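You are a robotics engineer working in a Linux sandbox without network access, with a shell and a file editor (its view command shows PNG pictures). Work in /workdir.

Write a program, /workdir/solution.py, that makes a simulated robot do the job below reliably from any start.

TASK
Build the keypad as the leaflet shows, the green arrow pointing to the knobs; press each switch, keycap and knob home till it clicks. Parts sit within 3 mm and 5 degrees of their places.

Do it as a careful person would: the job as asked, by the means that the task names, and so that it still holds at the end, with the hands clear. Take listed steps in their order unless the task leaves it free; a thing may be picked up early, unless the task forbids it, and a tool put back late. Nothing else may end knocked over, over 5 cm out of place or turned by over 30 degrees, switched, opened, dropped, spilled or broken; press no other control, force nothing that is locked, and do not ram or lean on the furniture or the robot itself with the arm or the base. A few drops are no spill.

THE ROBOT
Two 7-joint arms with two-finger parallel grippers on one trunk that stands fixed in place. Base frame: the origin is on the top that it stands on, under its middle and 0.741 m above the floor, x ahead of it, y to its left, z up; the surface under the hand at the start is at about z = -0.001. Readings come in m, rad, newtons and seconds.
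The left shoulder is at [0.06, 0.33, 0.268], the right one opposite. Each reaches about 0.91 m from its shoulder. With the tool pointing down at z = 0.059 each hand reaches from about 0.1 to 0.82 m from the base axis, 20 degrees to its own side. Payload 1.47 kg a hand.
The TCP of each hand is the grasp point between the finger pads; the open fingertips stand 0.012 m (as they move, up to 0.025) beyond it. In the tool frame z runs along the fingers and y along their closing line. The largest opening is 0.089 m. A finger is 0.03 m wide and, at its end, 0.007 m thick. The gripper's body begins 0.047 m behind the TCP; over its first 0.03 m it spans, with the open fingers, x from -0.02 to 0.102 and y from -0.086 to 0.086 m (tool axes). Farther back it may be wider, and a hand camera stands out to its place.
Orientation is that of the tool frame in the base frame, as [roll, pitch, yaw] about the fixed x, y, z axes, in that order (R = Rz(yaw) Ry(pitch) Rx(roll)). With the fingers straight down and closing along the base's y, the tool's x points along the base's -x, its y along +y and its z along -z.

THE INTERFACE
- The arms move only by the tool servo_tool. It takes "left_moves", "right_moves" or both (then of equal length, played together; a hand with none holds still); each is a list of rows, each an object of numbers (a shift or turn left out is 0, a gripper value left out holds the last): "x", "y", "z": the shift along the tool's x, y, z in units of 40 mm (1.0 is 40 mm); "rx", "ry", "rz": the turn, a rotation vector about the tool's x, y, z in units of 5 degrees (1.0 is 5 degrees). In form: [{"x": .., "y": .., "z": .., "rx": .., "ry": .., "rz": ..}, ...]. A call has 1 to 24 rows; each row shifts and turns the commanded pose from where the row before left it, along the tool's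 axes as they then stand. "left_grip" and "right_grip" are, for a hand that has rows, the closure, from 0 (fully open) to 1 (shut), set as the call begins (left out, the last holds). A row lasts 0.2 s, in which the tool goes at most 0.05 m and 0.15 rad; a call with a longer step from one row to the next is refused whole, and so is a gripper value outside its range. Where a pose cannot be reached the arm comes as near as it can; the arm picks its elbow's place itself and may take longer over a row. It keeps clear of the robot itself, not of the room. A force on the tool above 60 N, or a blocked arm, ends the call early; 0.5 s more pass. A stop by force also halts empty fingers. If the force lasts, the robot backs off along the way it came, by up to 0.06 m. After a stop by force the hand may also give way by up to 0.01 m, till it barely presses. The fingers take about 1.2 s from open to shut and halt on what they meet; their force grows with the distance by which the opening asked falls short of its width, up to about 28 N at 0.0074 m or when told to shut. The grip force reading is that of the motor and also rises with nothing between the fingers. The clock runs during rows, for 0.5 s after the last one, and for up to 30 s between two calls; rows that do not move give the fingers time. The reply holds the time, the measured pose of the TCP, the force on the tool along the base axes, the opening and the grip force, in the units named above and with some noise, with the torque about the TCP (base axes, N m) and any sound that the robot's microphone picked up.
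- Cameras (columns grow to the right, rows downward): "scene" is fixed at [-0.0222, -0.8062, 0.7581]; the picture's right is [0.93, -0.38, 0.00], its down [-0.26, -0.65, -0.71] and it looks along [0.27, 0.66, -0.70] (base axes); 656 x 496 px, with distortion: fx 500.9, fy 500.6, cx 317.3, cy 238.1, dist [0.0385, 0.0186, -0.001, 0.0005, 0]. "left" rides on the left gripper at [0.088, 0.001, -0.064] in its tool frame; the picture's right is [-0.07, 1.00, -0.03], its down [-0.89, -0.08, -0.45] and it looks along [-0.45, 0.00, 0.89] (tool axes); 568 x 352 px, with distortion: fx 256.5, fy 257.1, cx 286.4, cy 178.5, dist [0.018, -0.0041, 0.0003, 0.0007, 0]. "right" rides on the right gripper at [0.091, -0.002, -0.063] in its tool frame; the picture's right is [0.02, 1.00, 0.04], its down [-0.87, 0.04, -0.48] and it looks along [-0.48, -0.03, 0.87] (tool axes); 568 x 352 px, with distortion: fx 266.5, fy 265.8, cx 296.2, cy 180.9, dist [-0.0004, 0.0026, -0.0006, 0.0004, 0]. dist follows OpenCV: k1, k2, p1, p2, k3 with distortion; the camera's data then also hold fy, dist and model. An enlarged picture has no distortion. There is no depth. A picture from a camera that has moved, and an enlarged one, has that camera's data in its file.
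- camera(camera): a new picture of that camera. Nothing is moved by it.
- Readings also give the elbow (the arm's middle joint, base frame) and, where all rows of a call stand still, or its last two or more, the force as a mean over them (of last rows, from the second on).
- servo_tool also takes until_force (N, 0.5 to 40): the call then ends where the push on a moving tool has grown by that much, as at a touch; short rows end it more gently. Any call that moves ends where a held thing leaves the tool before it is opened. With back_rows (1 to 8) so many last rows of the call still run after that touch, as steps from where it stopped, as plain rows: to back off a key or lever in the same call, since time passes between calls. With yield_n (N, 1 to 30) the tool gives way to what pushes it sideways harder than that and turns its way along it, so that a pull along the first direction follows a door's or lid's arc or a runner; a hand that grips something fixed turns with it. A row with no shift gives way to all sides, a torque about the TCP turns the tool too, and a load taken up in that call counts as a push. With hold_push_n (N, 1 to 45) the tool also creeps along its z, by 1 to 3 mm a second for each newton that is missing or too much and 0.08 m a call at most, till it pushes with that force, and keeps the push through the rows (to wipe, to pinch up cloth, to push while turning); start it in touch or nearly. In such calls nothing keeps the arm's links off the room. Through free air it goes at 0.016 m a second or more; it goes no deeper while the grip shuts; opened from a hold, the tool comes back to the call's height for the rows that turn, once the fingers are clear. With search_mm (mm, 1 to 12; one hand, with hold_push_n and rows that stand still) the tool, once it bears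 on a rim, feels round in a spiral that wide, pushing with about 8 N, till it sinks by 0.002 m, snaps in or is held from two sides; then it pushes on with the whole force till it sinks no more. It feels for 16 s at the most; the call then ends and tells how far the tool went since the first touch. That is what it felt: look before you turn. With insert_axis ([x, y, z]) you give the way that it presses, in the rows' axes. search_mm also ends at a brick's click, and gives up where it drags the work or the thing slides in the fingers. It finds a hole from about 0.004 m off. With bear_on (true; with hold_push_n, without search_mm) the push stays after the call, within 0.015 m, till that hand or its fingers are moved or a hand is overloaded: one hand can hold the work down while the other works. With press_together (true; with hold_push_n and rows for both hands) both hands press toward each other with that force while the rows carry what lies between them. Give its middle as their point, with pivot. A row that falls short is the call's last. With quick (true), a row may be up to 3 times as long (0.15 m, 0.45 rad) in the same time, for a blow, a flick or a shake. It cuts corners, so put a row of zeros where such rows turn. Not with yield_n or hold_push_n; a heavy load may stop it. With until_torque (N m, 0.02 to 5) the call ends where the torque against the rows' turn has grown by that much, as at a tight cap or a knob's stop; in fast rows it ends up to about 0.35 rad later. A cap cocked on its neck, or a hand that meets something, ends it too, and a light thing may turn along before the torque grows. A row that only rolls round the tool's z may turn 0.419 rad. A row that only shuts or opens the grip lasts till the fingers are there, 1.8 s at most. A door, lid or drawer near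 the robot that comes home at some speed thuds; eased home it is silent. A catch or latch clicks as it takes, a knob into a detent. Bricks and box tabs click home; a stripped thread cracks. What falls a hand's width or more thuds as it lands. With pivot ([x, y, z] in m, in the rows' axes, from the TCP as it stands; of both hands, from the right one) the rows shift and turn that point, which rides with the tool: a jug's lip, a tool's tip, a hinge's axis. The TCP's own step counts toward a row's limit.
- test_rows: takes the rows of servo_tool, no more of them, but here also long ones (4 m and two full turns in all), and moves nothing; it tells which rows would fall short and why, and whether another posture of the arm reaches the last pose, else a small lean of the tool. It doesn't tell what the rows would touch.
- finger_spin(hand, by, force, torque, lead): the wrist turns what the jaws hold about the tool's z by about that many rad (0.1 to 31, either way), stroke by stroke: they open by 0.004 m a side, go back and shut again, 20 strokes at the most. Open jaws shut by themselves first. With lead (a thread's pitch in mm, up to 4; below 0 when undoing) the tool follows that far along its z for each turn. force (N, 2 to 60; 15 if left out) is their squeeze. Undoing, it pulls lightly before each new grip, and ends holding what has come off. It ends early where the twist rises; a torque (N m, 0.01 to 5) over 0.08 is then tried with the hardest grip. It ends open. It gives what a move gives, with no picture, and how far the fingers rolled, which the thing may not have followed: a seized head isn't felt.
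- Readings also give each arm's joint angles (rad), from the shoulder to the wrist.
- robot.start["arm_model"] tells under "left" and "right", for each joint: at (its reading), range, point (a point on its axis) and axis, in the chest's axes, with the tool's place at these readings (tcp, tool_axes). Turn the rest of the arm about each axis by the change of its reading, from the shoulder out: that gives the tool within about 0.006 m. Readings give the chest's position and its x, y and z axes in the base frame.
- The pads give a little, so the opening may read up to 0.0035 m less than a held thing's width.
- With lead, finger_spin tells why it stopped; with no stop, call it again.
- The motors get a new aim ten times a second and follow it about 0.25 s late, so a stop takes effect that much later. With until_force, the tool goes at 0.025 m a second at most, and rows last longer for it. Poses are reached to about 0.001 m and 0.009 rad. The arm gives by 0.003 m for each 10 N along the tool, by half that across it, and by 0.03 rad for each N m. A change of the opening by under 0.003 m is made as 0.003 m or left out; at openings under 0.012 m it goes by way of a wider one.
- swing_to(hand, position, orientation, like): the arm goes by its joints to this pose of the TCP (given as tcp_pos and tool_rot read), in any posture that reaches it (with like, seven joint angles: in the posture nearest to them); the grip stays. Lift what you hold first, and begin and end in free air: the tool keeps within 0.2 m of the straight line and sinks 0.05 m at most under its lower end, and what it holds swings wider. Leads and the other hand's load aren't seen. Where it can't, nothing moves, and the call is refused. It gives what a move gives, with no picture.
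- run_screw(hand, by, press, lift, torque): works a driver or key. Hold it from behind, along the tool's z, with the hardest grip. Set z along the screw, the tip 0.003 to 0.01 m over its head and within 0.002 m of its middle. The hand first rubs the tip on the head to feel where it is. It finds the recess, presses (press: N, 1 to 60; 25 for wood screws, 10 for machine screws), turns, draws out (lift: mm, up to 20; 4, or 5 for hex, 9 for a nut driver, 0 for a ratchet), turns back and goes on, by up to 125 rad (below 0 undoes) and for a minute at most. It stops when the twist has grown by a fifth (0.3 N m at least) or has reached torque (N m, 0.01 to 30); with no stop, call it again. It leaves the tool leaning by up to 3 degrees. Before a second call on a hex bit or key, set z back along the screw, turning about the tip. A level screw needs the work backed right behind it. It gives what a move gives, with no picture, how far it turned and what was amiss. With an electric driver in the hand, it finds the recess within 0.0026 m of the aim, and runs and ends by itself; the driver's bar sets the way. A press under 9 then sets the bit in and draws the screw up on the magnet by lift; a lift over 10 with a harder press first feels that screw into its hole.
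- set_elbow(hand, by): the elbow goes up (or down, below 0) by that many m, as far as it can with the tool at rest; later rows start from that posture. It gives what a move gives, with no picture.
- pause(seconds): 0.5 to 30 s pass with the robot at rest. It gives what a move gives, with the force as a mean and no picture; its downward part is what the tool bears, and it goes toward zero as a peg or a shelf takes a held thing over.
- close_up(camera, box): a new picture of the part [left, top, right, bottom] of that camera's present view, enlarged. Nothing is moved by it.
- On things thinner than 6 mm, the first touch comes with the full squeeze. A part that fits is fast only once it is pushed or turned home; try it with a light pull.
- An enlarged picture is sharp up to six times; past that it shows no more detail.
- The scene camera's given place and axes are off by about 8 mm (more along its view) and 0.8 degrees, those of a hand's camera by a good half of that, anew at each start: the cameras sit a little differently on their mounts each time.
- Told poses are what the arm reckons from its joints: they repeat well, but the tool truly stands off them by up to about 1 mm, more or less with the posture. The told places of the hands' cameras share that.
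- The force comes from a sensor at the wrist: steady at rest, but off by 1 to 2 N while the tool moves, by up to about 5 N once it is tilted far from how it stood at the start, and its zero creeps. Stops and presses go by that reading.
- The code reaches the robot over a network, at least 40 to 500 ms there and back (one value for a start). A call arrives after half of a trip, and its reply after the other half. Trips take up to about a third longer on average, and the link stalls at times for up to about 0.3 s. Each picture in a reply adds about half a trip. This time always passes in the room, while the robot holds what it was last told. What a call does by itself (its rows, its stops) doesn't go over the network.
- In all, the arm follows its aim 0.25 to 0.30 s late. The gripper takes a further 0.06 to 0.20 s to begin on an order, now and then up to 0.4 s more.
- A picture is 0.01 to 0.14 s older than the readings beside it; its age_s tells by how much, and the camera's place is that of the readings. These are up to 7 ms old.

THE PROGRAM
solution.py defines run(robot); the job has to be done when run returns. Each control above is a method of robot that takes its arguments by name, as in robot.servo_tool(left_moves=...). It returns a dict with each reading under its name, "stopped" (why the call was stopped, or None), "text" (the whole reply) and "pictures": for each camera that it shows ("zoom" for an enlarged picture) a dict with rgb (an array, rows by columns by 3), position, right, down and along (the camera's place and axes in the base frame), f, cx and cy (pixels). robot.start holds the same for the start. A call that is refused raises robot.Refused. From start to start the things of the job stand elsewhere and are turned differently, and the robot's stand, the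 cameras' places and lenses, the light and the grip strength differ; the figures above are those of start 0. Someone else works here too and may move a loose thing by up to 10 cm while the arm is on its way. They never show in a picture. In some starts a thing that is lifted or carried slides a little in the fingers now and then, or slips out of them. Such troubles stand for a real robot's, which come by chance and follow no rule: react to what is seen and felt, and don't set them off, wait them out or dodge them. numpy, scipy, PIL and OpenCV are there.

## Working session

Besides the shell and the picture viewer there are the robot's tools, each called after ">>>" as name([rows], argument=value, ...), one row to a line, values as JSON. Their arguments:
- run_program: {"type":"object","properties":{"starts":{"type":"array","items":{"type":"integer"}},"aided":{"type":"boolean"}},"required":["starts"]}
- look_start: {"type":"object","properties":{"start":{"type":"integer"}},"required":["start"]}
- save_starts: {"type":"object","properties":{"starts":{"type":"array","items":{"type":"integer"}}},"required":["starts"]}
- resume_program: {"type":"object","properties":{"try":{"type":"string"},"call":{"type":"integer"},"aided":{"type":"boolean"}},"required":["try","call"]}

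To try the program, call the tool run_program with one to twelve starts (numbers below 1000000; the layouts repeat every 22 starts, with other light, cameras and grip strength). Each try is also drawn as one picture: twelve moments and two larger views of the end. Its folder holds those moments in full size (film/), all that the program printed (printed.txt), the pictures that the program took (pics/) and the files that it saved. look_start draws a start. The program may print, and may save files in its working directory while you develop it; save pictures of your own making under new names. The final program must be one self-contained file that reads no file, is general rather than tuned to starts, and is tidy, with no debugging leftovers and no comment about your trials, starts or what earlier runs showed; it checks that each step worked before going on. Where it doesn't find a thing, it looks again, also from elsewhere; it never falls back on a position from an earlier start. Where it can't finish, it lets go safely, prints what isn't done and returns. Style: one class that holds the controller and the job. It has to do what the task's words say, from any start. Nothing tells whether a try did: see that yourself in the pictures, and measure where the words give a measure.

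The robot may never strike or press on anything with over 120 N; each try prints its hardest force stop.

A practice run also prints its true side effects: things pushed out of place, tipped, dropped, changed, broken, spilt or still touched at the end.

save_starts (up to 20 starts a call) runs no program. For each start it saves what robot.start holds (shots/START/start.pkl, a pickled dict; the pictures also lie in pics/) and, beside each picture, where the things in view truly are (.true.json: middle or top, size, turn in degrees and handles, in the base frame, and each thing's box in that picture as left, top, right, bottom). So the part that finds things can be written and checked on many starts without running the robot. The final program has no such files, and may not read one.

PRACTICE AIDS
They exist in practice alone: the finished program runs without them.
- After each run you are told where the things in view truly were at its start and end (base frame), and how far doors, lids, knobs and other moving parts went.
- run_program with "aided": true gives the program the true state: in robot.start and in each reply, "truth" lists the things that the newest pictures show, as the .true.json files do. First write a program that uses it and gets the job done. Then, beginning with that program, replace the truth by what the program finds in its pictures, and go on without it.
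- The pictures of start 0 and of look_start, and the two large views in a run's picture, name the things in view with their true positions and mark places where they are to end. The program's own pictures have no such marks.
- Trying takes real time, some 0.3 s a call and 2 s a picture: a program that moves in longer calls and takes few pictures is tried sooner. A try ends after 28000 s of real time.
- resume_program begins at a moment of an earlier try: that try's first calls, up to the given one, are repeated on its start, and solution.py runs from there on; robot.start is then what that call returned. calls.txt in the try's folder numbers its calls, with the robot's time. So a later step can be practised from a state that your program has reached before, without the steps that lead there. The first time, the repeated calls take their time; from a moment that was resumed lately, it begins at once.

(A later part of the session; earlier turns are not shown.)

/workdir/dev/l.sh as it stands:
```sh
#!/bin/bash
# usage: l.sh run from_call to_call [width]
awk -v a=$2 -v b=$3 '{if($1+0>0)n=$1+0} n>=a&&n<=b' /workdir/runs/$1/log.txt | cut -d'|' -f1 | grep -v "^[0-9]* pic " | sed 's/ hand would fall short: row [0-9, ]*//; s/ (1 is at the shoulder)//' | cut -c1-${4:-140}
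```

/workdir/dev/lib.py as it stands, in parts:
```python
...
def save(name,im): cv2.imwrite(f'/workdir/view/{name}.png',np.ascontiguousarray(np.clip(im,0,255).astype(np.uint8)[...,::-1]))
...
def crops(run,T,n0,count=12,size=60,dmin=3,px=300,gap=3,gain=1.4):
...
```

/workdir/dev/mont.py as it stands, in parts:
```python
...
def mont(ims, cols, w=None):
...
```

```bash
cd /workdir && cat src/f_ctrl.py | head -420; cat dev/lib.py
```

```text
# ---------------------------------------------------------------- the controller and the job

TRAVEL_HEIGHT = 0.072
# How high over a part's foot the fingertips take it, and how wide it is there.
GRIP_HEIGHT = {"switch": 8.6 * MM, "knob": 3.5 * MM, **dict.fromkeys(COLOURS, 2 * MM)}
GRIP_WIDTH = {"switch": 13.8 * MM, "knob": 21.9 * MM, **dict.fromkeys(COLOURS, 18 * MM)}
# Ways to take a standing part: the hand's tilt in degrees, how many mm the fingertips are ahead of it, and a cost.
GRASPS = [(0, 0, 0.0), (0, 7, 1.5), (0, -7, 1.5), (0, 11, 2.5), (0, -11, 2.5), (20, 9.5, 1.0), (-20, -9.5, 1.0),
          (-25, -10, 1.3), (-25, -2, 2.3), (-30, -6, 2.6), (-30, -1, 3.0), (-30, 3, 4.0),
          (40, 11.3, 2.1), (52, 10, 2.7), (52, 6, 3.7), (52, 2, 4.5)]
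# A part that is taken with more tilt than this is set down elsewhere and taken anew.
MOST_TILT = np.radians(27)
# A part that is nearer than this to its home has found the way in.
ENTERED = 2.6 * MM
# The hand tips a fallen part by this much before it sets it down; the part drops the rest of the way onto its foot.
RIGHTING = np.radians(80)


class KeypadJob:
    """Drives the robot through the job.

    A step that doesn't work out raises RuntimeError and is tried again. A search in vain raises LookupError.
    """

    def __init__(self, robot):
        self.robot = robot
        self.readings = dict(robot.start)
        self.first_views = {name: make_view(picture, name) for name, picture in robot.start["pictures"].items()}
        self.lens = {hand: self.in_tool_frame(self.first_views[hand], *self.frame(hand)) for hand in HANDS}
        self.mount = {name: np.zeros(6) for name in self.first_views}
        self.random = np.random.default_rng(0)
        self.clicks = 0
        self.table, self.scale = -0.005, 0.96  # guesses, till both have been measured on the case
        self.white = np.ones(3)
        self.leaflet = self.walls = self.colours = self.case = None
        self.calibrations = {}
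        self.held = dict.fromkeys(HANDS)
        self.failed_poses = {hand: [] for hand in HANDS}
        self.failed_seats = Counter()
        self.parts = []
        self.bare_spots = []
        self.letdowns = []
        self.blockages = []
        self.snags = np.zeros((0, 3))
        self.trace = None
        self.vain_searches = 0
        self.stacks = [["hole"] for _ in SOCKETS] + [["shaft"] for _ in SHAFTS]

    # ------------------------------------------------------------ moving

    def frame(self, hand):
        """The measured TCP and tool axes."""
        return (np.array(self.readings[hand + "_tcp_pos"]),
                Rotation.from_euler("xyz", self.readings[hand + "_tool_rot"]).as_matrix())

    def pose(self, hand):
        return pose_of(*self.frame(hand))

    def gap(self, hand):
        return self.readings[hand + "_finger_gap"]

    def force(self, hand):
        return np.array(self.readings[hand + "_force"])

    def joints(self, hand):
        return np.array(self.readings[hand + "_joint angles"])

    def balls(self, hand):
        return arm_balls(hand, self.joints(hand))

    def servo(self, hand, rows, opening=None, **options):
        """Runs rows of the tool's servo. Returns whether a touch that was asked for ended them."""
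        grip = {} if opening is None else {hand + "_grip": 1 - opening / FULL_OPENING}
        for batch in np.array_split(rows, -(-len(rows) // 24)):
            start = self.pose(hand)[:3]
            reply = self.robot.servo_tool(**{hand + "_moves": list(batch)}, **grip, **options)
            self.readings.update(reply)
            self.clicks += any(line.startswith("heard") and ("snap" in line or "click" in line)
                               for line in reply["text"].splitlines())
            if self.held[hand] and (self.gap(hand) < 5 * MM or "left the tool" in (reply["stopped"] or "")):
                # The loss is felt late, so the part lies some way back.
                back = start - self.pose(hand)[:3]
                self.held[hand], self.trace = None, self.pose(hand)[:3] + min(norm(back), 0.09) * unit(back)
                raise RuntimeError(f"a part slipped out of the {hand} hand")
            if reply["stopped"] and options:
                return True
            if reply["stopped"] or "out of reach" in reply["text"]:
                raise RuntimeError(f"the {hand} hand was {reply['stopped'] or 'short of its aim'}")
        return False

    def move(self, hand, *path, step=0.045, rest=1, **options):
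        """Goes through these poses on straight lines, then rests for so many rows."""
        start = self.pose(hand)
        start[3] = path[0][3] - wrap(path[0][3] - start[3])
        frames = list(zip(*tool_frames(steps_along([start, *path], step, 0.14))))
        return self.servo(hand, rows_through(self.frame(hand), frames) + [{}] * rest, **options)

    def feel(self, hand, goal, slow, pace=1.5 * MM):
        """Goes straight to a pose, the last stretch at this pace for each row. Returns whether a touch stopped it."""
        way = wrap(goal - self.pose(hand))
        length = norm(way[:3])
        left = np.arange(0, min(slow, length - MM) + 0.1 * MM, pace)[:0:-1]
        path = [goal - way * rest / length for rest in left]
        return self.move(hand, *path, goal, step=5 * MM, rest=0, until_force=4.0)

    def shift(self, hand, by, times=1, **options):
        """Shifts the tool by a vector, without a turn."""
        tcp, axes = self.frame(hand)
        return self.servo(hand, rows_through((tcp, axes), [(tcp + by, axes)]) * times, **options)

    def settle(self, hand, goal, tolerance):
        """Trims the pose till it is this near the goal along each axis, or as near as a few tries get it."""
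        for gain in 1.0, 0.7, 0.5:
            error = goal[:3] - self.pose(hand)[:3]
            if (abs(error) < tolerance).all():
                break
            self.shift(hand, gain * error)

    def above(self, pose):
        """Where the hand hovers over a low pose. Beside a pedestal, which bulges out above, that is farther out."""
        height = self.table + TRAVEL_HEIGHT + FINGER_HALF * abs(np.sin(pose[4]))
        outward = min((lifted(pose[:3] - shoulder, 0) for shoulder in SHOULDER.values()), key=norm)
        slant = np.clip((0.15 - norm(outward)) / 0.04, 0, 1) * np.clip(1.5 * unit(outward) @ heading(pose[3]), -1, 1)
        return pose_at(pose[:3] + slant * max(height - pose[2], 0) * heading(pose[3]), height, *pose[3:])

    def rise(self, hand):
        if self.pose(hand)[2] < self.above(self.pose(hand))[2] - 5 * MM:
            self.move(hand, self.above(self.pose(hand)), step=0.02)

    def get_clear(self, hand):
        """Lifts a hand that a failed step has left low, aslant if the robot itself is in the way."""
        start = self.pose(hand)
        over = self.above(start)
        if start[2] < over[2] - 5 * MM:
            goals = [over, *self.best_first(hand, over + np.pad(0.04 * circle(8), [(0, 0), (0, 3)]))]
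            goal = next((goal for goal in goals if self.in_reach(hand, np.linspace(start, goal, 5))), over)
            self.move(hand, goal, step=0.02)

    def set_opening(self, hand, opening):
        self.servo(hand, [{}, {}], opening)

    def judge(self, hand, joints):
        """For each posture, the room that it has to spare, and a cost for coming near anything or a joint's end."""
        balls = arm_balls(hand, joints)
        normals, offsets = self.walls
        room = (np.minimum(leaflet_gap(self.leaflet, balls), (offsets - balls @ normals.T).min(2)) - RADII).min(1)
        over_work = balls[..., 2] - self.table - 0.012
        if self.calibrations:
            over_work = np.minimum(over_work, norm(np.maximum(abs(on_body(self.case, balls)) - (*CASE_HALF, 0.02), 0)))
        own = body_gap(balls)
        cost = (60 * np.maximum(0.035 - room, 0) + 30 * np.maximum(0.025 - own, 0) + 250 * np.maximum(0.006 - own, 0)
                + 8 * np.maximum(abs(joints) - JOINT_LIMITS + 0.2, 0).sum(1)
                + 3 * np.maximum(1.0 - joints[:, 3], 0) + 4 * np.clip(0.4 - joints[:, 5], 0, 0.8))
        return np.min([room - 3 * MM, (over_work - RADII)[:, :FINGER_BALL].min(1) - 3 * MM, own + 6 * MM], axis=0), cost

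    def pose_costs(self, hand, poses):
        """How ill each pose suits the hand. Poses like one that has failed cost more."""
        joints, awkward = likely_joints(hand, poses)
        spare, costs = self.judge(hand, joints)
        for failed in self.failed_poses[hand]:
            costs += 2.5 * (abs(wrap(poses - failed)) < (0.02, 0.02, np.inf, 0.25, 0.15)).all(-1)
        return np.where(spare < 0, np.inf, costs + awkward)

    def effort(self, hand, poses):
        """The cost of each pose and of the way there."""
        way = wrap(poses - self.pose(hand))
        return self.pose_costs(hand, poses) + 0.3 * norm(way[:, :3]) + 0.08 * abs(way[:, 3])

    def best_first(self, hand, poses, extra=0.0):
        """The poses that the hand may take, the easiest first."""
        costs = self.effort(hand, poses) + extra
        return poses[np.argsort(costs)[:np.isfinite(costs).sum()]]

    def in_reach(self, hand, path):
        """Asks the robot whether the hand can follow this path from where it is."""
        poses = steps_along(path, 0.2, 0.9)
        rows = rows_through(self.frame(hand), list(zip(*tool_frames(poses))))
        try:
            return "would fall short" not in self.robot.test_rows(**{hand + "_moves": rows})["text"]
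        except self.robot.Refused:
            return False

    def routes(self, hand, stops):
        """Paths through these poses on which the arm keeps clear of the room and of its joints' ends, best first.

        Each goes to the first stop by way of a middle pose, on the straight line or off it.
        """
        start, joints = self.pose(hand), self.joints(hand)
        short_turn = wrap(stops[0][3] - start[3])
        paths = []
        for swing in short_turn, short_turn - np.copysign(2 * np.pi, short_turn):
            ends = np.array(stops) + (0, 0, 0, start[3] + swing - stops[0][3], 0)
            spread = np.linspace(0, 1, 60)[:, None]
            shares = 0.5 + self.random.uniform(-0.5, 0.5, (60, 4))[:, [0, 0, 1, 2, 3]] * (spread > 0)
            detours = self.random.normal(0, 1, (60, 5)) * (0.15, 0.15, 0.08, 0.7, 0.15) * spread
            detours[:, 2] = np.maximum(detours[:, 2], 0)
            paths += [[start, via, *ends] for via in start + shares * (ends[0] - start) + detours]
        paths = np.array(paths)
        legs = [np.linspace(paths[:, k], paths[:, k + 1], 13 if k < 2 else 5, axis=1) for k in range(len(stops) + 1)]
        poses = np.concatenate([paths[:, :1]] + [leg[:, 1:] for leg in legs], axis=1)
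        postures = tracked_joints(hand, joints, poses)
        flat = postures.reshape(-1, 7)
        spare, costs = (np.reshape(values, poses.shape[:2]) for values in self.judge(hand, flat))
        apart = arms_gaps(arm_balls(hand, flat), self.balls(other(hand))).min(1).reshape(spare.shape)
        spare, costs = np.minimum(spare, apart), costs + 60 * np.maximum(0.03 - apart, 0)
        rows = np.maximum(norm(np.diff(paths[..., :3], axis=1)) / 0.045, norm(np.diff(paths[..., 3:], axis=1)) / 0.14)
        drift = postures[:, -1] - likely_joints(hand, stops[-1])[0]
        totals = 0.05 * rows.sum(1) + costs.max(1) + 3 * costs.mean(1) + 0.5 * norm(drift)
        # An arm that begins too near something may stay so only while it sets out.
        least = min(spare[0, 0] - 2 * MM, 0) * (np.arange(poses.shape[1]) < 8)
        sound = ((spare >= least).all(1) & (abs(drift[:, 6]) < 2.0) & (abs(np.diff(postures, axis=1)) < 0.9).all((1, 2))
                 & (abs(postures) < np.maximum(JOINT_LIMITS, abs(joints) + 0.005)).all((1, 2)))
        return paths[sound][np.argsort(totals[sound])]

    def route(self, hand, stops):
        """A path to the first of these poses, from which the others are in reach; or None."""
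        return next((list(path[:3]) for path in self.routes(hand, stops)[:7:3] if self.in_reach(hand, path)), None)

    def follow(self, hand, path, opening=None):
        """Goes along a path and comes to rest. The elbow sags to one side over many moves, so it is lifted again."""
        self.move(hand, *steps_along(path, 1.0, 2.5), rest=2, opening=opening)
        upright, awkward = likely_joints(hand, self.pose(hand))
        sag = np.subtract(*arm_frames(hand, [upright[0], self.joints(hand)])[0][3])
        if np.isfinite(awkward[0]) and norm(sag) > 0.07 and sag[2] > 0.015:
            with contextlib.suppress(self.robot.Refused):
                self.readings.update(self.robot.set_elbow(hand=hand, by=round(float(sag[2]) - 0.002, 3)))

    def go_to_any(self, hand, poses):
        """Goes to the first of these poses to which a route leads. Returns whether it did."""
        path = next(filter(None, (self.route(hand, [pose]) for pose in poses)), None)
        if path:
            self.follow(hand, path)
        return bool(path)

    def go_halfway(self, hand, goal):
        """If no route leads to a free pose, goes about halfway and sets the arm upright. Returns whether it moved."""
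        ends = np.vstack([self.joints(hand), likely_joints(hand, goal)[0]])
        if arms_gaps(arm_balls(hand, ends[1]), self.balls(other(hand))).min() < 0 or len(self.routes(hand, [goal])):
            return False
        spots = waiting_poses(hand, self.table)
        shares = cdist(likely_joints(hand, spots)[0], ends).max(1) / (norm(ends[1] - ends[0]) + 0.01)
        if not self.go_to_any(hand, self.best_first(hand, spots, 5 * shares)[:12]):
            return False
        self.readings.update(self.robot.swing_to(
            hand=hand, position=self.readings[hand + "_tcp_pos"], orientation=self.readings[hand + "_tool_rot"],
            like=likely_joints(hand, self.pose(hand))[0][0].tolist()))
        return norm(self.joints(hand) - ends[0]) > 0.05

    def park(self, hand, needed):
        """Takes an arm farther from the postures that the other one needs, if it is in their way."""
        def hindrance(joints):
            gaps = arms_gaps(arm_balls(hand, joints), needed)
            return 20 * np.maximum(0.2 - gaps[:, ELBOW_BALL:].min(1), 0) + 80 * np.maximum(0.04 - gaps.min(1), 0)

        if arms_gaps(self.balls(hand), needed).min() > 0.04:
            return
        spots = waiting_poses(hand, self.table)
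        costs = hindrance(likely_joints(hand, spots)[0])
        costs[costs >= hindrance(self.joints(hand)) - 0.3] = np.inf
        self.go_to_any(hand, self.best_first(hand, spots, costs)[:6])

    def travel(self, hand, *stops, opening=None):
        """Goes to the first pose if all are in reach from there, and comes to rest. Returns whether it did."""
        if not np.isfinite(self.pose_costs(hand, np.array(stops))).all():
            return False
        way = steps_along([self.pose(hand), *stops], 0.08, 10)
        self.park(other(hand), arm_balls(hand, likely_joints(hand, way)[0]))
        self.failed_poses[hand].append(stops[-1])
        for _ in range(4):
            path = self.route(hand, stops)
            if path:
                self.follow(hand, path, opening)
                self.failed_poses[hand].pop()
                return True
            if not self.go_halfway(hand, stops[0]):
                break
        return False

    # ------------------------------------------------------------ looking

    @staticmethod
    def in_tool_frame(view, tcp, axes):
        return Item(**{**vars(view), "position": (view.position - tcp) @ axes, "axes": view.axes @ axes})

    def view_from(self, hand, tcp, axes):
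        """The geometry of the hand's camera with the tool in this frame."""
        lens = remounted(self.lens[hand], self.mount[hand])
        return Item(**{**vars(lens), "position": tcp + axes @ lens.position, "axes": lens.axes @ axes.T,
                       "blinds": fingers(tcp, axes, 0.02)})

    def look(self, camera, at=None, radius=0.02):
        """A picture of all that the camera sees, or an enlarged one of the surroundings of a point."""
        wide = self.view_from(camera, *self.frame(camera)) if camera in HANDS else self.first_views[camera]
        size = np.array(wide.rgb.shape[1::-1])
        half, middle = size / 2, size / 2
        if at is not None:
            depth = max((at - wide.position) @ wide.axes[2], 0.02)
            half = half * np.clip(radius * wide.focal[1] / depth / half[1], 1 / 6, 1)
            middle = np.clip(project(wide, at), half, size - half)
        box = np.r_[middle - half, middle + half].round().astype(int).tolist()
        told = make_view(self.robot.close_up(camera=camera, box=box)["pictures"]["zoom"], camera)
        told.rgb = (told.rgb / self.white).astype(np.float32)
        if camera in HANDS:
            told.blinds = fingers(*self.frame(camera), self.gap(camera))
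        view = remounted(told, self.mount[camera])
        view.told = told
        return view

    def look_around(self):
        """Yields sets of views: those of the start, then new ones as the hands turn round where they are.

        The room isn't known yet, so only such moves are made as leave the upper arms all but still.
        """
        yield list(self.first_views.values())
        starts = {hand: (self.pose(hand), self.joints(hand), self.balls(hand)) for hand in HANDS}
        for roll, hand in itertools.product(np.radians([30, 75, 120, 165, 210, 255]), HANDS):
            start, joints, balls = starts[hand]
            for lift in 0.08, 0.04, 0.0:
                goal = start + (0, 0, lift, roll * np.sign(joints[6]) * JOINT_SIGNS[hand][6], 0)
                path = [self.pose(hand), self.pose(hand) + wrap(goal - self.pose(hand))]
                postures = tracked_joints(hand, self.joints(hand), steps_along(path, 0.045, 0.14)[None])[0]
                swept = arm_balls(hand, postures)
                if (norm(swept - balls)[:, :FOREARM_BALL].max() < 0.02 + 0.015 * roll
                        and (abs(postures[-1]) < JOINT_LIMITS).all()
                        and arms_gaps(swept, self.balls(other(hand))).min() > 0 and self.in_reach(hand, path)):
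                    self.move(hand, path[1], rest=2)
                    yield [self.look(hand), self.look("scene")]
                    break

    def read_leaflet(self):
        """Finds the leaflet's plan; takes from it the order of the caps, the room's layout and the light's colour."""
        for views in self.look_around():
            panels = [find_panel(self.look(glimpse.view.camera, radius=0.09,
                                           at=on_level(glimpse.view, glimpse.corners.mean(0), PANEL_PLACE[2])))
                      for glimpse in filter(None, map(find_panel, views))]
            panels = sorted(filter(None, panels), key=lambda panel: panel.misfit)
            if panels:
                self.colours = panels[0].colours
                grey = np.mean([panel.grey for panel in panels], axis=0)
                self.white = grey / grey.mean()
                self.leaflet = locate_leaflet(panels)
                self.walls = likely_walls(self.leaflet, np.vstack([self.balls(hand) for hand in HANDS]))
                return
        raise LookupError("the leaflet is nowhere to be seen")

    def sight(self, view, points):
        """Which of these points the view shows well, with nothing of the robot in front of them."""
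        line = points - view.position
        seen = (in_picture(view, project(view, points), 18) & (norm(line) < 0.48) & (unit(line)[:, 2] < -0.55)
                & ~hidden(view.position, points, view.blinds))
        between = view.position + line[:, None] * np.linspace(0.3, 1, 12)[:, None]
        seen &= np.minimum(leaflet_gap(self.leaflet, between), rods_gap(between)).min(1) > 0
        idle = self.balls(other(view.camera))[0, WRIST_BALL:]
        return seen & ((norm(between[:, ::2, None] - idle) - RADII[WRIST_BALL:]).min((1, 2)) > 0.01)

    def survey(self, hands=HANDS, focus=None):
        """Yields views from one place after another, each showing what has so far been seen least.

        The surroundings of the focus come first, and from several sides.
        """
        grid = np.array(list(itertools.product(np.arange(-0.62, 0.64, 0.04), np.arange(-0.54, 0.15, 0.04), [0])))
        cells = lifted(self.leaflet.origin + grid @ self.leaflet.axes.T, self.table)
        interest = np.exp(-0.5 * norm((grid[:, :2] - (0, -0.18)) / (0.3, 0.17)) ** 2) * (cells[:, 0] > -0.03)
        if focus is not None:
            interest += 500 * np.exp(-0.5 * (norm((cells - focus)[:, :2]) / 0.07) ** 2)
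        spots, sights = [], []
        for hand in hands:
            draws = self.random.uniform((0.22, -1.7, -2.4), (0.6, 1.7, 2.4), (400, 3))
            poses = np.array([pose_at(SHOULDER[hand] + reach * heading(bearing), self.table + 0.2, bearing + roll)
                              for reach, bearing, roll in draws])
            for pose in poses[self.pose_costs(hand, poses) < 0.5][:100]:
                spots.append((hand, pose))
                sights.append(self.sight(self.view_from(hand, *next(zip(*tool_frames(pose)))), cells))
        for _ in range(min(len(spots), 16)):
            best = np.argmax(sights @ interest)
            sights.pop(best)
            hand, pose = spots.pop(best)
            if self.travel(hand, pose, opening=None if self.held[hand] else 0.0):
                view = self.look(hand)
                interest[self.sight(view, cells)] *= 0.12
                yield view
import glob, sys, pickle, json, os, time
sys.path.insert(0,'/workdir/dev'); from mont import mont
exec(compile(''.join(open(_f).read() for _f in sorted(glob.glob('/workdir/src/*.py'))),'/workdir/solution.py','exec'))
np.set_printoptions(suppress=True,linewidth=200,precision=3)
def shot(i): return pickle.load(open(f'/workdir/shots/{i}/start.pkl','rb'))
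def truth(i):
    out=[]
    for f in glob.glob(f'/workdir/shots/{i%22}/pics/*.true.json')+glob.glob(f'/workdir/shots/{i%22}/extra*.json'):
        for t in json.load(open(f))['things']:
            if not any(t['centre']==o['centre'] for o in out): out.append(t)
    return out
def pics(run):
    f=open(glob.glob(f'/workdir/runs/{run}/pics.pkl')[0],'rb'); out=[]
    while True:
        try: p=pickle.load(f)
        except EOFError: return out
        p['rgb']=cv2.imdecode(p['rgb'],1); out.append(p)
def save(name,im): cv2.imwrite(f'/workdir/view/{name}.png',np.ascontiguousarray(np.clip(im,0,255).astype(np.uint8)[...,::-1]))
def vw(p,mount=None):
    t=make_view(p,p.get('camera') or p.get('hand')); t.rgb=(t.rgb/p.get('white',1)).astype('f4')
    v=remounted(t,p['mount'] if mount is None else mount); v.told=t
    if p.get('frame') is not None: v.blinds=t.blinds=fingers(*p['frame'],p.get('gap',.03))
    return v
def draw(v,things,zoom=2,gain=1.3,crop=None,blinds=(),spacing=.6e-3,text=None):
    im=cv2.resize(np.clip(v.rgb*gain,0,255).astype('u1'),None,fx=zoom,fy=zoom,interpolation=cv2.INTER_CUBIC)
    if things:
        m=match_edges(v,things,.5e-3,spacing); s=support(m)
        for u,k in zip(project(v,m.points),s): cv2.circle(im,tuple((((u+.5)*zoom-.5)*16).round().astype(int).tolist()),12,(0,255,0) if k>.5 else (255,0,0),-1,cv2.LINE_AA,4)
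    if crop:
        c=(project(v,in_room(things[0],(0,0,.008)))*zoom).astype(int) if things else np.array(im.shape[1::-1])//2; im=cv2.getRectSubPix(im,(crop,crop),tuple(map(float,c)))
    if text: cv2.putText(im,text,(3,14),0,.45,(255,255,0),1)
    return im
def carried(p):
    tcp,ax=p['frame']; return moved(body(*p['held'],p['scale']),tcp,ax,np.zeros(3))
import re
def moves(run):
    out=[]
    for l in open(f'/workdir/runs/{run}/log.txt'):
        m=re.match(r'(\d+) (\S+) ([lr]) t(\d+) \[(.*?)\].*\| q (\[.*\])',l)
        if m: p=np.array(m[5].split(),float); out.append(Item(n=int(m[1]),who=m[2],h='left' if m[3]=='l' else 'right',pose=np.r_[p[:3]/1000,np.radians(p[3:])],q=np.array(eval(m[6]))))
    return out
def scatter(x,y,c,xr,yr,title='',cr=(-35,65)):
    im=np.full((330,440,3),255,'u1'); P=lambda a,b:(int(35+(a-xr[0])/(xr[1]-xr[0])*395),int(310-(b-yr[0])/(yr[1]-yr[0])*295))
    for a in np.linspace(*xr,9): cv2.line(im,P(a,yr[0]),P(a,yr[1]),(220,)*3); cv2.putText(im,'%g'%a,(P(a,0)[0]-12,324),0,.35,0)
    for b in np.linspace(*yr,9): cv2.line(im,P(xr[0],b),P(xr[1],b),(220,)*3); cv2.putText(im,'%g'%b,(2,P(0,b)[1]+4),0,.35,0)
    col=cv2.applyColorMap(np.uint8(np.clip((np.array(c)-cr[0])/(cr[1]-cr[0]),0,1)*255)[:,None],cv2.COLORMAP_JET)[:,0,::-1]
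    for a,b,k in zip(x,y,col): cv2.circle(im,P(a,b),3,k.tolist(),-1)
    cv2.putText(im,title,(40,11),0,.4,0); return im
def setq(j,h,q):
    o,a=arm_frames(h,q); j.readings.update({h+'_joint angles':q,h+'_tcp_pos':o[6][0],h+'_tool_rot':Rotation.from_matrix(a[6][0]).as_euler('xyz')})
def state(run,n):
    r=Item(start=shot(0),Refused=KeyError); j=KeypadJob(r); vars(j).update(pickle.load(open(f'/workdir/runs/{run}/state_{n}.pkl','rb')))
    for m in moves(run):
        if m.n<=n: setq(j,m.h,m.q)
    j.in_reach=lambda *a:True
    return j
def P(p): return np.r_[p[:3]*1000,np.degrees(wrap(p[3:]))].round().astype(int).tolist()
def crops(run,T,n0,count=12,size=60,dmin=3,px=300,gap=3,gain=1.4):
    ims=[]; last=0
    for p in pics(run):
        if p['n']>max(n0,last+gap) and len(ims)<count:
            v=vw(p); u=project(v,T)
            d=v.focal[0]/norm(T-v.position)*1e-3
            if in_picture(v,u,30) and d>dmin:
                im=cv2.getRectSubPix(np.clip(v.rgb*gain,0,255).astype('u1'),(int(d*size),int(d*size)),tuple(map(float,u)))
                im=cv2.resize(im,(px,px)); cv2.putText(im,str(p['n']),(3,14),0,.45,(255,255,0),1); ims.append(im); last=p['n']
    return ims
def fpics(run):
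    out=[]
    for f in sorted(glob.glob(f'/workdir/runs/{run}/pics/*_zoom.json'),key=lambda f:int(os.path.basename(f).split('_')[0])):
        p=json.load(open(f)); p['n']=int(os.path.basename(f).split('_')[0]); p['file']=f[:-4]+'png'; out.append(p)
    return out
def fview(p):
    return make_view(dict(p,rgb=cv2.imread(p['file'])[...,::-1]),p.get('camera'))
def fcrops(run,T,n0,count=12,size=50,dmin=3,px=250,gap=0,gain=1.4):
    ims=[]; last=0
    for p in fpics(run):
        if p['n']>max(n0,last+gap) and len(ims)<count:
            v=fview(p); u=project(v,T); d=v.focal[0]/norm(T-v.position)*1e-3
            if in_picture(v,u,30) and d>dmin:
                im=cv2.getRectSubPix(np.clip(v.rgb*gain,0,255).astype('u1'),(int(d*size),int(d*size)),tuple(map(float,u)))
                im=cv2.resize(im,(px,px)); cv2.putText(im,str(p['n']),(3,14),0,.45,(255,255,0),1); ims.append(im); last=p['n']
    return ims
```

```bash
cd /workdir && dev/l.sh 032_start30 1195 1360 170 | grep -v "survey/\|test_rows" | head -70; cat > /tmp/c.py <<'E'
exec(open('/workdir/dev/lib.py').read())
ims=crops('032_start30',np.array([.371,-.041,.008]),1200,count=12,size=70,px=300,gap=3)
save('c30',mont(ims,4))
E
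python /tmp/c.py
```

```text
  # find_part purple [371.4 -42.0 9.6] yaw 73.4 tip 180 like 0.68
  # find_askew ASKEW purple [371.2 -32.5 2.2] yaw -86.0 tip 105 like 0.84
  # seek_parts PARTS missing {}
DRAG purple [371.2 -32.5 2.2] yaw -86.0 tip 105
1205 hover_at_best/travel l t1764 [376.1 -24.6 72.9 -112.5 -15.0] F 0.1 0.5 -0.6 g0.0 
1206 drag_clear/feel l t1769 [377.1 -25.5 13.0 -112.5 -14.9] F -0.1 0.3 -0.9 g0.0 
SETBACK fit the purple was hemmed in
1208 build/get_clear l t1770 [376.6 -25.7 73.0 -112.5 -14.8] F -0.5 0.2 -1.0 g0.0 
STEP 0 purple n 1208 cpu 626
SEEK {'purple': 1}
  # find_part purple [371.2 -39.3 -3.0] yaw 73.0 like 0.53
  # find_part purple [370.6 -40.7 9.6] yaw 72.6 tip 180 like 0.90
  # find_part purple [368.2 -47.4 8.1] yaw 74.0 like 0.51
  # find_part purple [369.6 -42.9 17.2] yaw -107.5 tip 101 like 0.63
  # seek_parts PARTS missing {}
1212 park/go_to_any l t1776 [480.8 329.8 168.3 -120.0 -0.2] F -0.2 0.2 -0.6 g0.0 
1214 fetch/travel r t1780 [334.0 -243.9 139.3 58.6 -4.6] F -0.8 1.4 0.8 g24.7 
1215 fetch/travel r t1784 [375.8 -42.0 75.8 162.8 -24.8] F -0.8 1.6 0.2 g24.7 
  # find_part purple [371.3 -41.2 -3.0] yaw 72.8 like 0.43
  # find_part purple [373.7 -41.7 6.1] yaw 158.8 tip 101 like 0.40
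  # find_part purple [369.9 -40.5 9.6] yaw 72.9 tip 180 like 0.43
SETBACK fit the purple does not lie as it was seen
STEP 0 purple n 1216 cpu 630
SEEK {'purple': 1}
  # find_part purple [369.7 -40.4 9.6] yaw 72.6 tip 180 like 0.59
  # find_askew ASKEW purple [380.3 -44.0 -3.7] yaw 155.2 tip 51 like 0.80
  # find_part purple [369.9 -46.9 6.1] yaw 72.5 tip 101 like 0.58
  # find_part purple [370.8 -41.2 9.6] yaw 73.2 tip 180 like 0.80
  # find_part purple [375.1 -42.8 17.2] yaw -107.0 tip 101 like 0.53
  # seek_parts PARTS missing {}
1231 fetch/travel r t1812 [357.4 -377.1 211.7 72.2 -10.5] F -0.6 1.9 0.9 g24.7 
1232 fetch/travel r t1816 [376.7 -42.4 75.2 162.9 -24.8] F -0.6 1.2 0.1 g24.7 
  # find_part purple [371.4 -39.2 -3.0] yaw 68.2 like 0.46
  # find_part purple [373.9 -40.4 6.1] yaw 159.4 tip 101 like 0.44
  # find_part purple [369.0 -40.2 9.6] yaw 73.0 tip 180 like 0.42
  # find_askew ASKEW purple [383.0 -43.2 0.4] yaw 163.7 tip 164 like 0.63
SETBACK fit the purple does not lie as it was seen
STEP 0 purple n 1233 cpu 641
SEEK {'purple': 1}
  # find_part purple [369.7 -40.3 9.6] yaw 72.7 tip 180 like 0.54
  # find_askew ASKEW purple [374.9 -42.7 0.8] yaw -3.1 tip 138 like 0.75
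  # find_part purple [368.9 -41.6 -3.0] yaw 71.6 like 0.50
  # find_part purple [370.6 -33.7 6.1] yaw -96.4 tip 101 like 0.54
  # find_part purple [369.9 -40.3 9.6] yaw 72.9 tip 180 like 0.72
  # find_askew ASKEW purple [367.0 -42.1 -5.8] yaw -109.2 tip 6 like 0.83
  # find_part purple [372.1 -35.7 8.1] yaw 73.3 like 0.54
  # find_part purple [374.0 -34.6 20.7] yaw 72.6 tip 180 like 0.54
  # find_part purple [250.7 -50.2 6.1] yaw -18.1 tip 101 like 0.53
  # find_part purple [258.8 -47.2 9.6] yaw 71.9 tip 180 like 0.60
  # find_askew ASKEW purple [251.4 -35.0 5.9] yaw -38.5 tip 124 like 0.68
  # find_part purple [376.9 -42.0 6.1] yaw 162.3 tip 101 like 0.65
  # find_part purple [370.4 -39.9 9.6] yaw 73.0 tip 180 like 0.69
  # find_askew ASKEW purple [373.3 -40.9 10.6] yaw 162.6 tip 146 like 0.80
  # find_part purple [377.2 -42.2 8.1] yaw 72.5 like 0.55
  # find_part purple [384.2 -44.6 17.2] yaw 161.7 tip 101 like 0.61
  # find_askew ASKEW purple [366.4 70.3 4.8] yaw -122.5 tip 113 like 0.61
  # find_part purple [459.0 -234.8 6.1] yaw 31.4 tip 101 like 0.61
  # find_askew ASKEW purple [469.2 -228.3 -8.2] yaw -149.9 tip 15 like 0.92
  # find_askew ASKEW purple [285.5 47.5 5.5] yaw -22.0 tip 99 like 0.70
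  # seek_parts PARTS missing {}
1312 fetch/travel l t1926 [291.9 46.2 74.6 -21.9 -25.1] F -0.1 -0.3 -1.2 g24.7 
  # find_part purple [292.3 51.3 -6.2] yaw -3.6 like 0.12
  # find_part purple [292.5 56.1 3.0] yaw -28.3 tip 101 like 0.24
  # find_part purple [293.4 43.4 6.4] yaw -2.5 tip 180 like 0.20
SETBACK fit the purple does not lie as it was seen
STEP 0 purple n 1313 cpu 700
SEEK {'purple': 1}
  # find_part purple [370.4 -41.0 9.6] yaw 73.1 tip 180 like 0.75
  # find_part purple [374.4 -28.7 17.2] yaw -106.3 tip 101 like 0.52
  # find_part purple [254.6 -61.8 -3.0] yaw 72.1 like 0.69
```

View /workdir/view/c30.png

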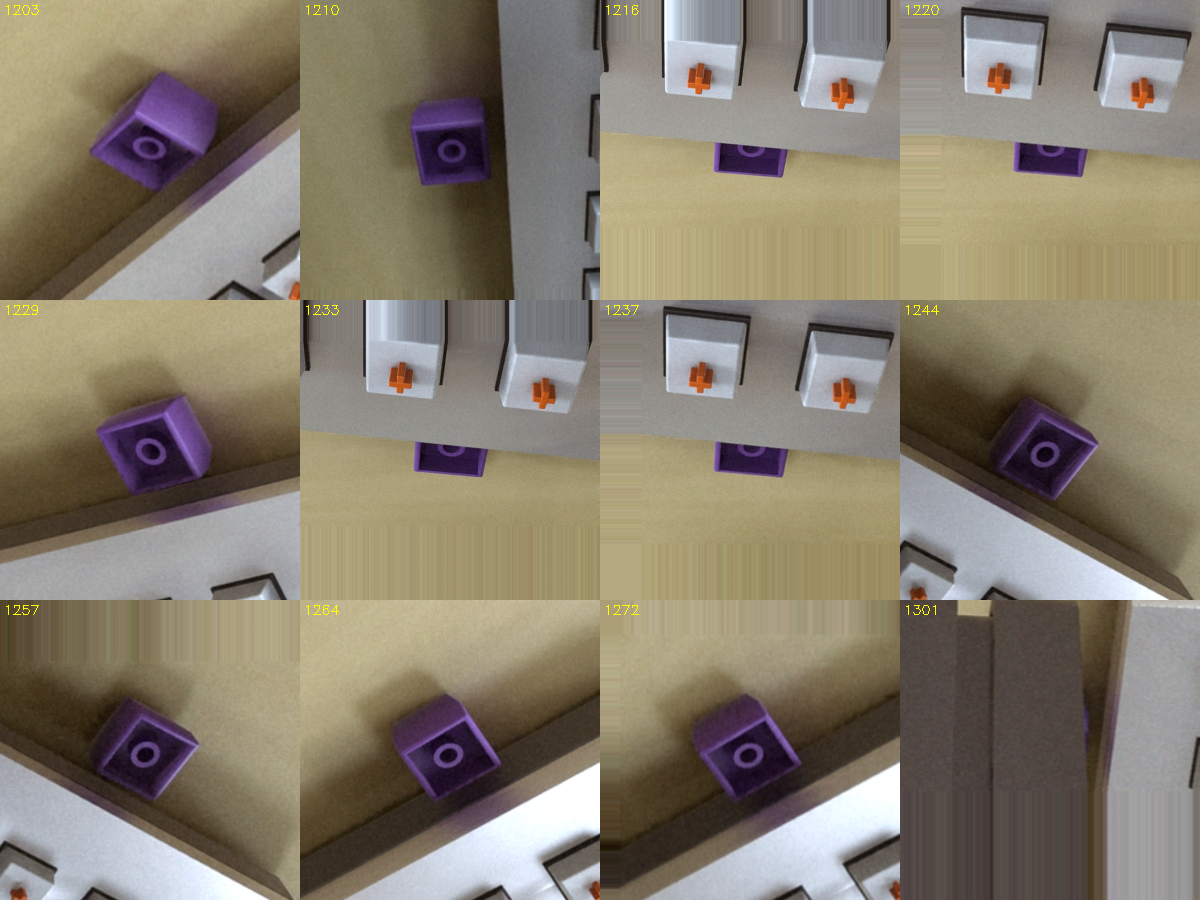

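```bash
cd /workdir && cat src/d_find.py
```

```text
# ---------------------------------------------------------------- finding the parts and the case

# How high over the plate the foot of a part is once it has clicked home.
SEATED = {"hole": 0.0, "shaft": 0.0, "switch": -6.1 * MM, "knob": 1.6 * MM, **dict.fromkeys(COLOURS, 5 * MM)}
# By how many degrees a part that has fallen over may lie tipped.
TIPS = {"switch": (103, 78, 90, 139), "knob": (90, 180), **dict.fromkeys(COLOURS, (101, 180))}
GLARE = 0.7


def symmetry(kind, tip=0):
    """The smallest turn about the vertical after which a part looks the same."""
    if tip % 180 or kind == "green" and not tip:
        return 2 * np.pi
    return np.radians(15) if kind == "knob" else np.pi / 2


def top_of(part):
    return in_room(part, UP * part.shape.corners[:, 2].max())


def middle_of(part):
    return (part.place + top_of(part)) / 2


def foot_of(part):
    """The point under a part's middle on the level on which it rests."""
    return lifted(middle_of(part), in_room(part, part.shape.corners)[:, 2].min())


def crest_of(part):
    """The point over a part's middle on the level of its highest corner."""
    return lifted(middle_of(part), in_room(part, part.shape.corners)[:, 2].max())


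def resting(kind, foot, yaw, tip, scale, roll=0):
    """A part that stands on a spot, or lies there tipped toward its yaw and rolled by so many degrees."""
    part = body(kind, foot, turn("ZYZ", [yaw, *np.radians([tip, roll])]), scale)
    part.tip = tip
    if tip and kind != "switch":
        part.shape = SHAPES["fallen knob" if kind == "knob" else "fallen cap"]
    return moved(part, foot - foot_of(part))


def seated(case, seat, kind):
    return body(kind, in_room(case, lifted(SEATS[seat], SEATED[kind])), case.axes, case.scale)


def assembly(case, stacks):
    """The plate and what shows of each seat's stack of parts."""
    return [case] + [seated(case, seat, kind) for seat, stack in enumerate(stacks) for kind in stack[1:] or stack]


def case_shift(before, after):
    return norm(in_room(after, lifted(SEATS, 0)) - in_room(before, lifted(SEATS, 0))).max()


def colours_at(view, points):
    return sample(cv2.blur(view.rgb, (3, 3)), project(view, points)[None])[0]


def off_colour(view, part, leeway):
    """How much its colours in the picture count against a part. A tint may be off by the leeway, as under glare."""
    if part.tip and part.kind == "switch":
        skin = in_room(part, SWITCH_SKIN)
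        ground = np.median(colours_at(view, middle_of(part) + lifted(0.019 * circle(), 0)).mean(1))
        wrong = (colours_at(view, skin).mean(1) < 0.5 * ground) != (SWITCH_SKIN[:, 2] < 7 * MM)
        shown = ~hidden(view.position, skin, [part])
        red, green, _ = colours_at(view, in_room(part, [15.8 * MM * UP]))[0]
        return 0.4 * max(wrong[shown].mean() - 0.3, 0) + 0.06 * (red < 1.5 * green)
    spot, height, tint = TINTS[part.kind]
    colour = np.median(colours_at(view, in_room(part, lifted(SQUARE * spot, height) * MM)), axis=0) + 1
    return max(norm(colour / colour.max() - tint) - leeway, 0)


def likeness(view, part, leeway):
    """How well the picture bears out this part, by its outline, its mark and its colour: near 1 if it is there.

    Edges that cover each other in the picture count as one.
    """
    match = match_edges(view, [part], 0.5 * MM, 0.6 * MM)
    if len(match.points) < 40:
        return 0.0
    pixels = project(view, match.points)
    weights = 1 / np.maximum(1 - cdist(pixels, pixels) / (MM * match.density), 0).sum(1)
    on_mark = norm(on_body(part, match.points)[:, :2]) < 5.5 * MM
    shares = [np.average(support(match)[group], weights=weights[group])
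              for group in (on_mark, ~on_mark) if group.sum() > 5]
    return (min(shares) + np.mean(shares)) / 2 - off_colour(view, part, leeway)


def share_shown(view, part):
    """How much of a part's outline lies in the picture and behind no blind."""
    points = edges_of(view.position, [part], MM).points
    return (in_picture(view, project(view, points)) & ~hidden(view.position, points, view.blinds)).mean()


def likeliest(things):
    return max(things, key=lambda thing: thing.likeness)


def find_part(view, kind, foot, scale, span, leeway=0.3, tip=0):
    """The best match for a part of this kind that rests near a spot, with its likeness."""
    yaws = np.arange(0, symmetry(kind, tip) - 0.01, np.pi / 24)
    guess = search(view, [[resting(kind, foot, yaw, tip, scale)] for yaw in yaws], span, 0.6 * MM, masked=True)[0][1][0]
    found = []
    for flip in (0, np.pi) if tip % 180 else (0,):
        part = refine(view, [moved(guess, spin=turn("z", flip), about=middle_of(guess))])[0]
        part.likeness = likeness(view, part, leeway)
        found.append(part)
    return likeliest(found)


def find_askew(view, rough, leeway):
    """The best match near a rough one for a part that leans at any angle, as in a socket or on other parts."""
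    kind, middle = rough.kind, middle_of(rough)
    freedom = np.diag([5 * MM] * 3 + [0.3] * 3)
    found = []
    for tip, roll in itertools.product(range(10, 180, 20), [0] if kind == "knob" else [-34, -11, 11, 34]):
        guesses = [resting(kind, middle, yaw, tip, rough.scale, roll) for yaw in np.arange(24) * np.pi / 12]
        best = search(view, [[moved(one, middle - middle_of(one))] for one in guesses], 9 * MM, 0.8 * MM, masked=True)
        part = refine(view, best[0][1], freedom, (1.5, 1.2, 0.8, 0.8, 0.5, 0.3))[0]
        part.likeness = likeness(view, part, leeway)
        found.append(part)
    return likeliest(found)


def identify(view, kinds, foot, scale, span, leeway=0.3, thorough=False):
    """The best match near a spot among these kinds. A part is taken to lie only if that fits clearly better.

    A thorough search also allows for a part that leans.
    """
    found = [find_part(view, kind, foot, scale, span, leeway) for kind in kinds]
    for part in sorted(found, key=lambda part: -part.likeness)[:2]:
        found += [find_part(view, part.kind, foot, scale, span, leeway, tip) for tip in TIPS[part.kind]]
    best = max(found, key=lambda part: part.likeness - (0.1 if part.tip else 0.0))
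    if thorough and 0.2 < best.likeness < 0.75:
        askew = find_askew(view, best, leeway)
        if askew.likeness > max(best.likeness + 0.12, 0.7):
            return askew
    return best


def find_held(view, part, axes):
    """The part between the fingers, with its likeness. It may have slid and turned on their pads."""
    freedom = np.vstack([np.hstack([axes.T * [[2 * MM], [0.5 * MM], [2 * MM]], np.zeros((3, 3))]),
                         np.hstack([np.zeros((3, 3)), axes.T * [[0.01], [0.05], [0.01]]])])
    corners = in_room(part, part.shape.corners)

    def fitted(guess):
        found = refine(view, guess, freedom)[0]
        found.likeness = likeness(view, found, GLARE) - 15 * norm(in_room(found, part.shape.corners) - corners).mean()
        return found

    best = fitted([part])
    for pitch in np.radians([0, -10, 10, -20, 20, -32, 32]):
        if best.likeness > 0.72:
            break
        spin = Rotation.from_rotvec(pitch * axes[:, 1]).as_matrix()
        guesses = [[moved(part, -sunk * MM * UP, spin, middle_of(part))] for sunk in (0, 3, 6, -3)]
        best = likeliest([best, fitted(search(view, guesses, 9 * MM, 0.5 * MM)[0][1])])
    return best


def small_things(view, z):
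    """Places on the level z where the view shows something small with edges all round, the clearest first."""
    plan, points, shown = plan_of(view, on_level(view, view.centre, z), 0.36, 1.5 * MM)
    gx, gy = (cv2.Scharr(plan, -1, *order, scale=1 / 16) for order in ((1, 0), (0, 1)))
    power = (gx * gx + gy * gy).sum(2) + 0.25 ** 2
    xx, xy, yy = (cv2.GaussianBlur(shown * product.sum(2) / power, (0, 0), 6)
                  for product in (gx * gx, gx * gy, gy * gy))
    roundness = (xx + yy) / 2 - np.hypot((xx - yy) / 2, xy)
    peaks = (roundness > 0.03) & (roundness == cv2.dilate(roundness, np.ones((15, 15), np.uint8)))
    return points[peaks][np.argsort(-roundness[peaks])]


def is_bare(view, places):
    """For each of these places on the table, whether the view shows no edge within a hand's room of it."""
    middle = places.mean(0)
    plan, points, shown = plan_of(view, middle, abs(places - middle).max() + 0.035, 1.5 * MM)
    covered = covered_cells(view, points)
    edges = (norm(edge_field(plan)) > 0.55) & (cv2.dilate(covered, np.ones((9, 9))) == 0)
    clutter = cv2.blur(np.float32(edges + 0.02 * (covered | ~shown)), (39, 39))
    return sample(clutter, (places - points[0, 0])[None, :, :2] / (1.5 * MM))[0] < 0.01


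def edges_near(view, point):
    """Points on a point's level, and near it, where the view shows an edge that belongs to none of its blinds."""
    plan, points, shown = plan_of(view, point, 0.035, MM)
    beyond = 2 * points - view.position
    covered = cv2.dilate(covered_cells(view, beyond) | ~shown, np.ones((7, 7)))
    return points[(norm(edge_field(plan)) > 0.8) & (covered == 0)]


def case_likeness(match):
    """How well the picture bears out the plate's rim and, above all, the seats."""
    rim, seats = support(match)[match.owner == 0], support(match)[match.owner > 0]
    return 0.3 * rim.sum() / (len(rim) + 3) + 0.7 * seats.sum() / (len(seats) + 3)


def fit_case(view, case, stacks, span, rough):
    """The case near a guess, with its likeness. A rough fit allows for a camera that is not yet calibrated."""
    guesses = [assembly(body("plate", case.place, turn("z", yaw) @ case.axes, scale), stacks)
               for yaw in np.radians([0, -1, 1, -2, 2])
               for scale in case.scale * (1.03 ** np.arange(-6, 7) if rough else np.ones(1))]
    found = search(view, guesses, span, MM)[0][1][0]
    place = view.position + (found.place - view.position) * case.scale / found.scale
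    freedom = np.diag([5 * MM, 5 * MM, 5 * MM, 0.015, 0.015, 0.1] if rough else [5 * MM, 5 * MM, MM, 0.003, 0.003, 0.1])
    things = assembly(body("plate", place, found.axes, case.scale), stacks)
    things = refine(view, things, freedom, (1.5, 1.0, 0.6, 0.5), 1.2 * MM)
    match = match_edges(view, things, 0.5 * MM, 1.2 * MM)
    return Item(**vars(things[0]), likeness=case_likeness(match), seen=len(set(match.owner)) - 1)


def find_case(view, z, scale, stacks, rough):
    """The best match for the case anywhere in the view."""
    middle = on_level(view, view.centre, z)
    guesses = [assembly(body("plate", middle, turn("z", yaw), scale), [["hole"]] * len(SOCKETS))
               for yaw in np.radians(np.arange(0, 360, 4))]
    return max((fit_case(view, moved(things[0], spin=turn("z", flip)), stacks, 6 * MM, rough)
                for _, things in search(view, guesses, 0.3, 3 * MM, count=2) for flip in (0, np.pi)),
               key=lambda case: case.likeness * min(case.seen, 5))


def fit_mount(sightings, plate_height=None, scale=None):
    """How a hand's camera sits on its mount, from pairs of (the case as one view showed it, its edges there).

    Returns the mount, the case, and the largest shift that a single view needed to agree with the others.
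    """
    first = sightings[0][0]

    def case_of(x):
        return body("plate", first.place + x[6:9], turn("z", yaw_of(first) + x[9]), first.scale + x[10])

    def errors(x):
        case, jitters = case_of(x), x[11:].reshape(-1, 6)
        terms = [match.strength / 0.3 * misses(match, in_room(case, on_body(seen, match.points)),
                                               remounted(match.view.told, x[:6] + jitter))
                 for (seen, match), jitter in zip(sightings, jitters)]
        height = 0.0 if plate_height is None else (case.place[2] - plate_height) / (0.1 * MM)
        size = (case.scale - 0.96) / 0.04 if scale is None else (case.scale - scale) / 0.0002
        return np.concatenate([*terms, *(jitters / np.repeat([0.15 * MM, 0.0005], 3)),
                               x[:6] / np.repeat([5 * MM, 0.01], 3), [height, size]])

    x = least_squares(errors, np.zeros(11 + 6 * len(sightings)), x_scale=MM).x
    return x[:6], case_of(x), norm(x[11:].reshape(-1, 6)[:, :3]).max()
```

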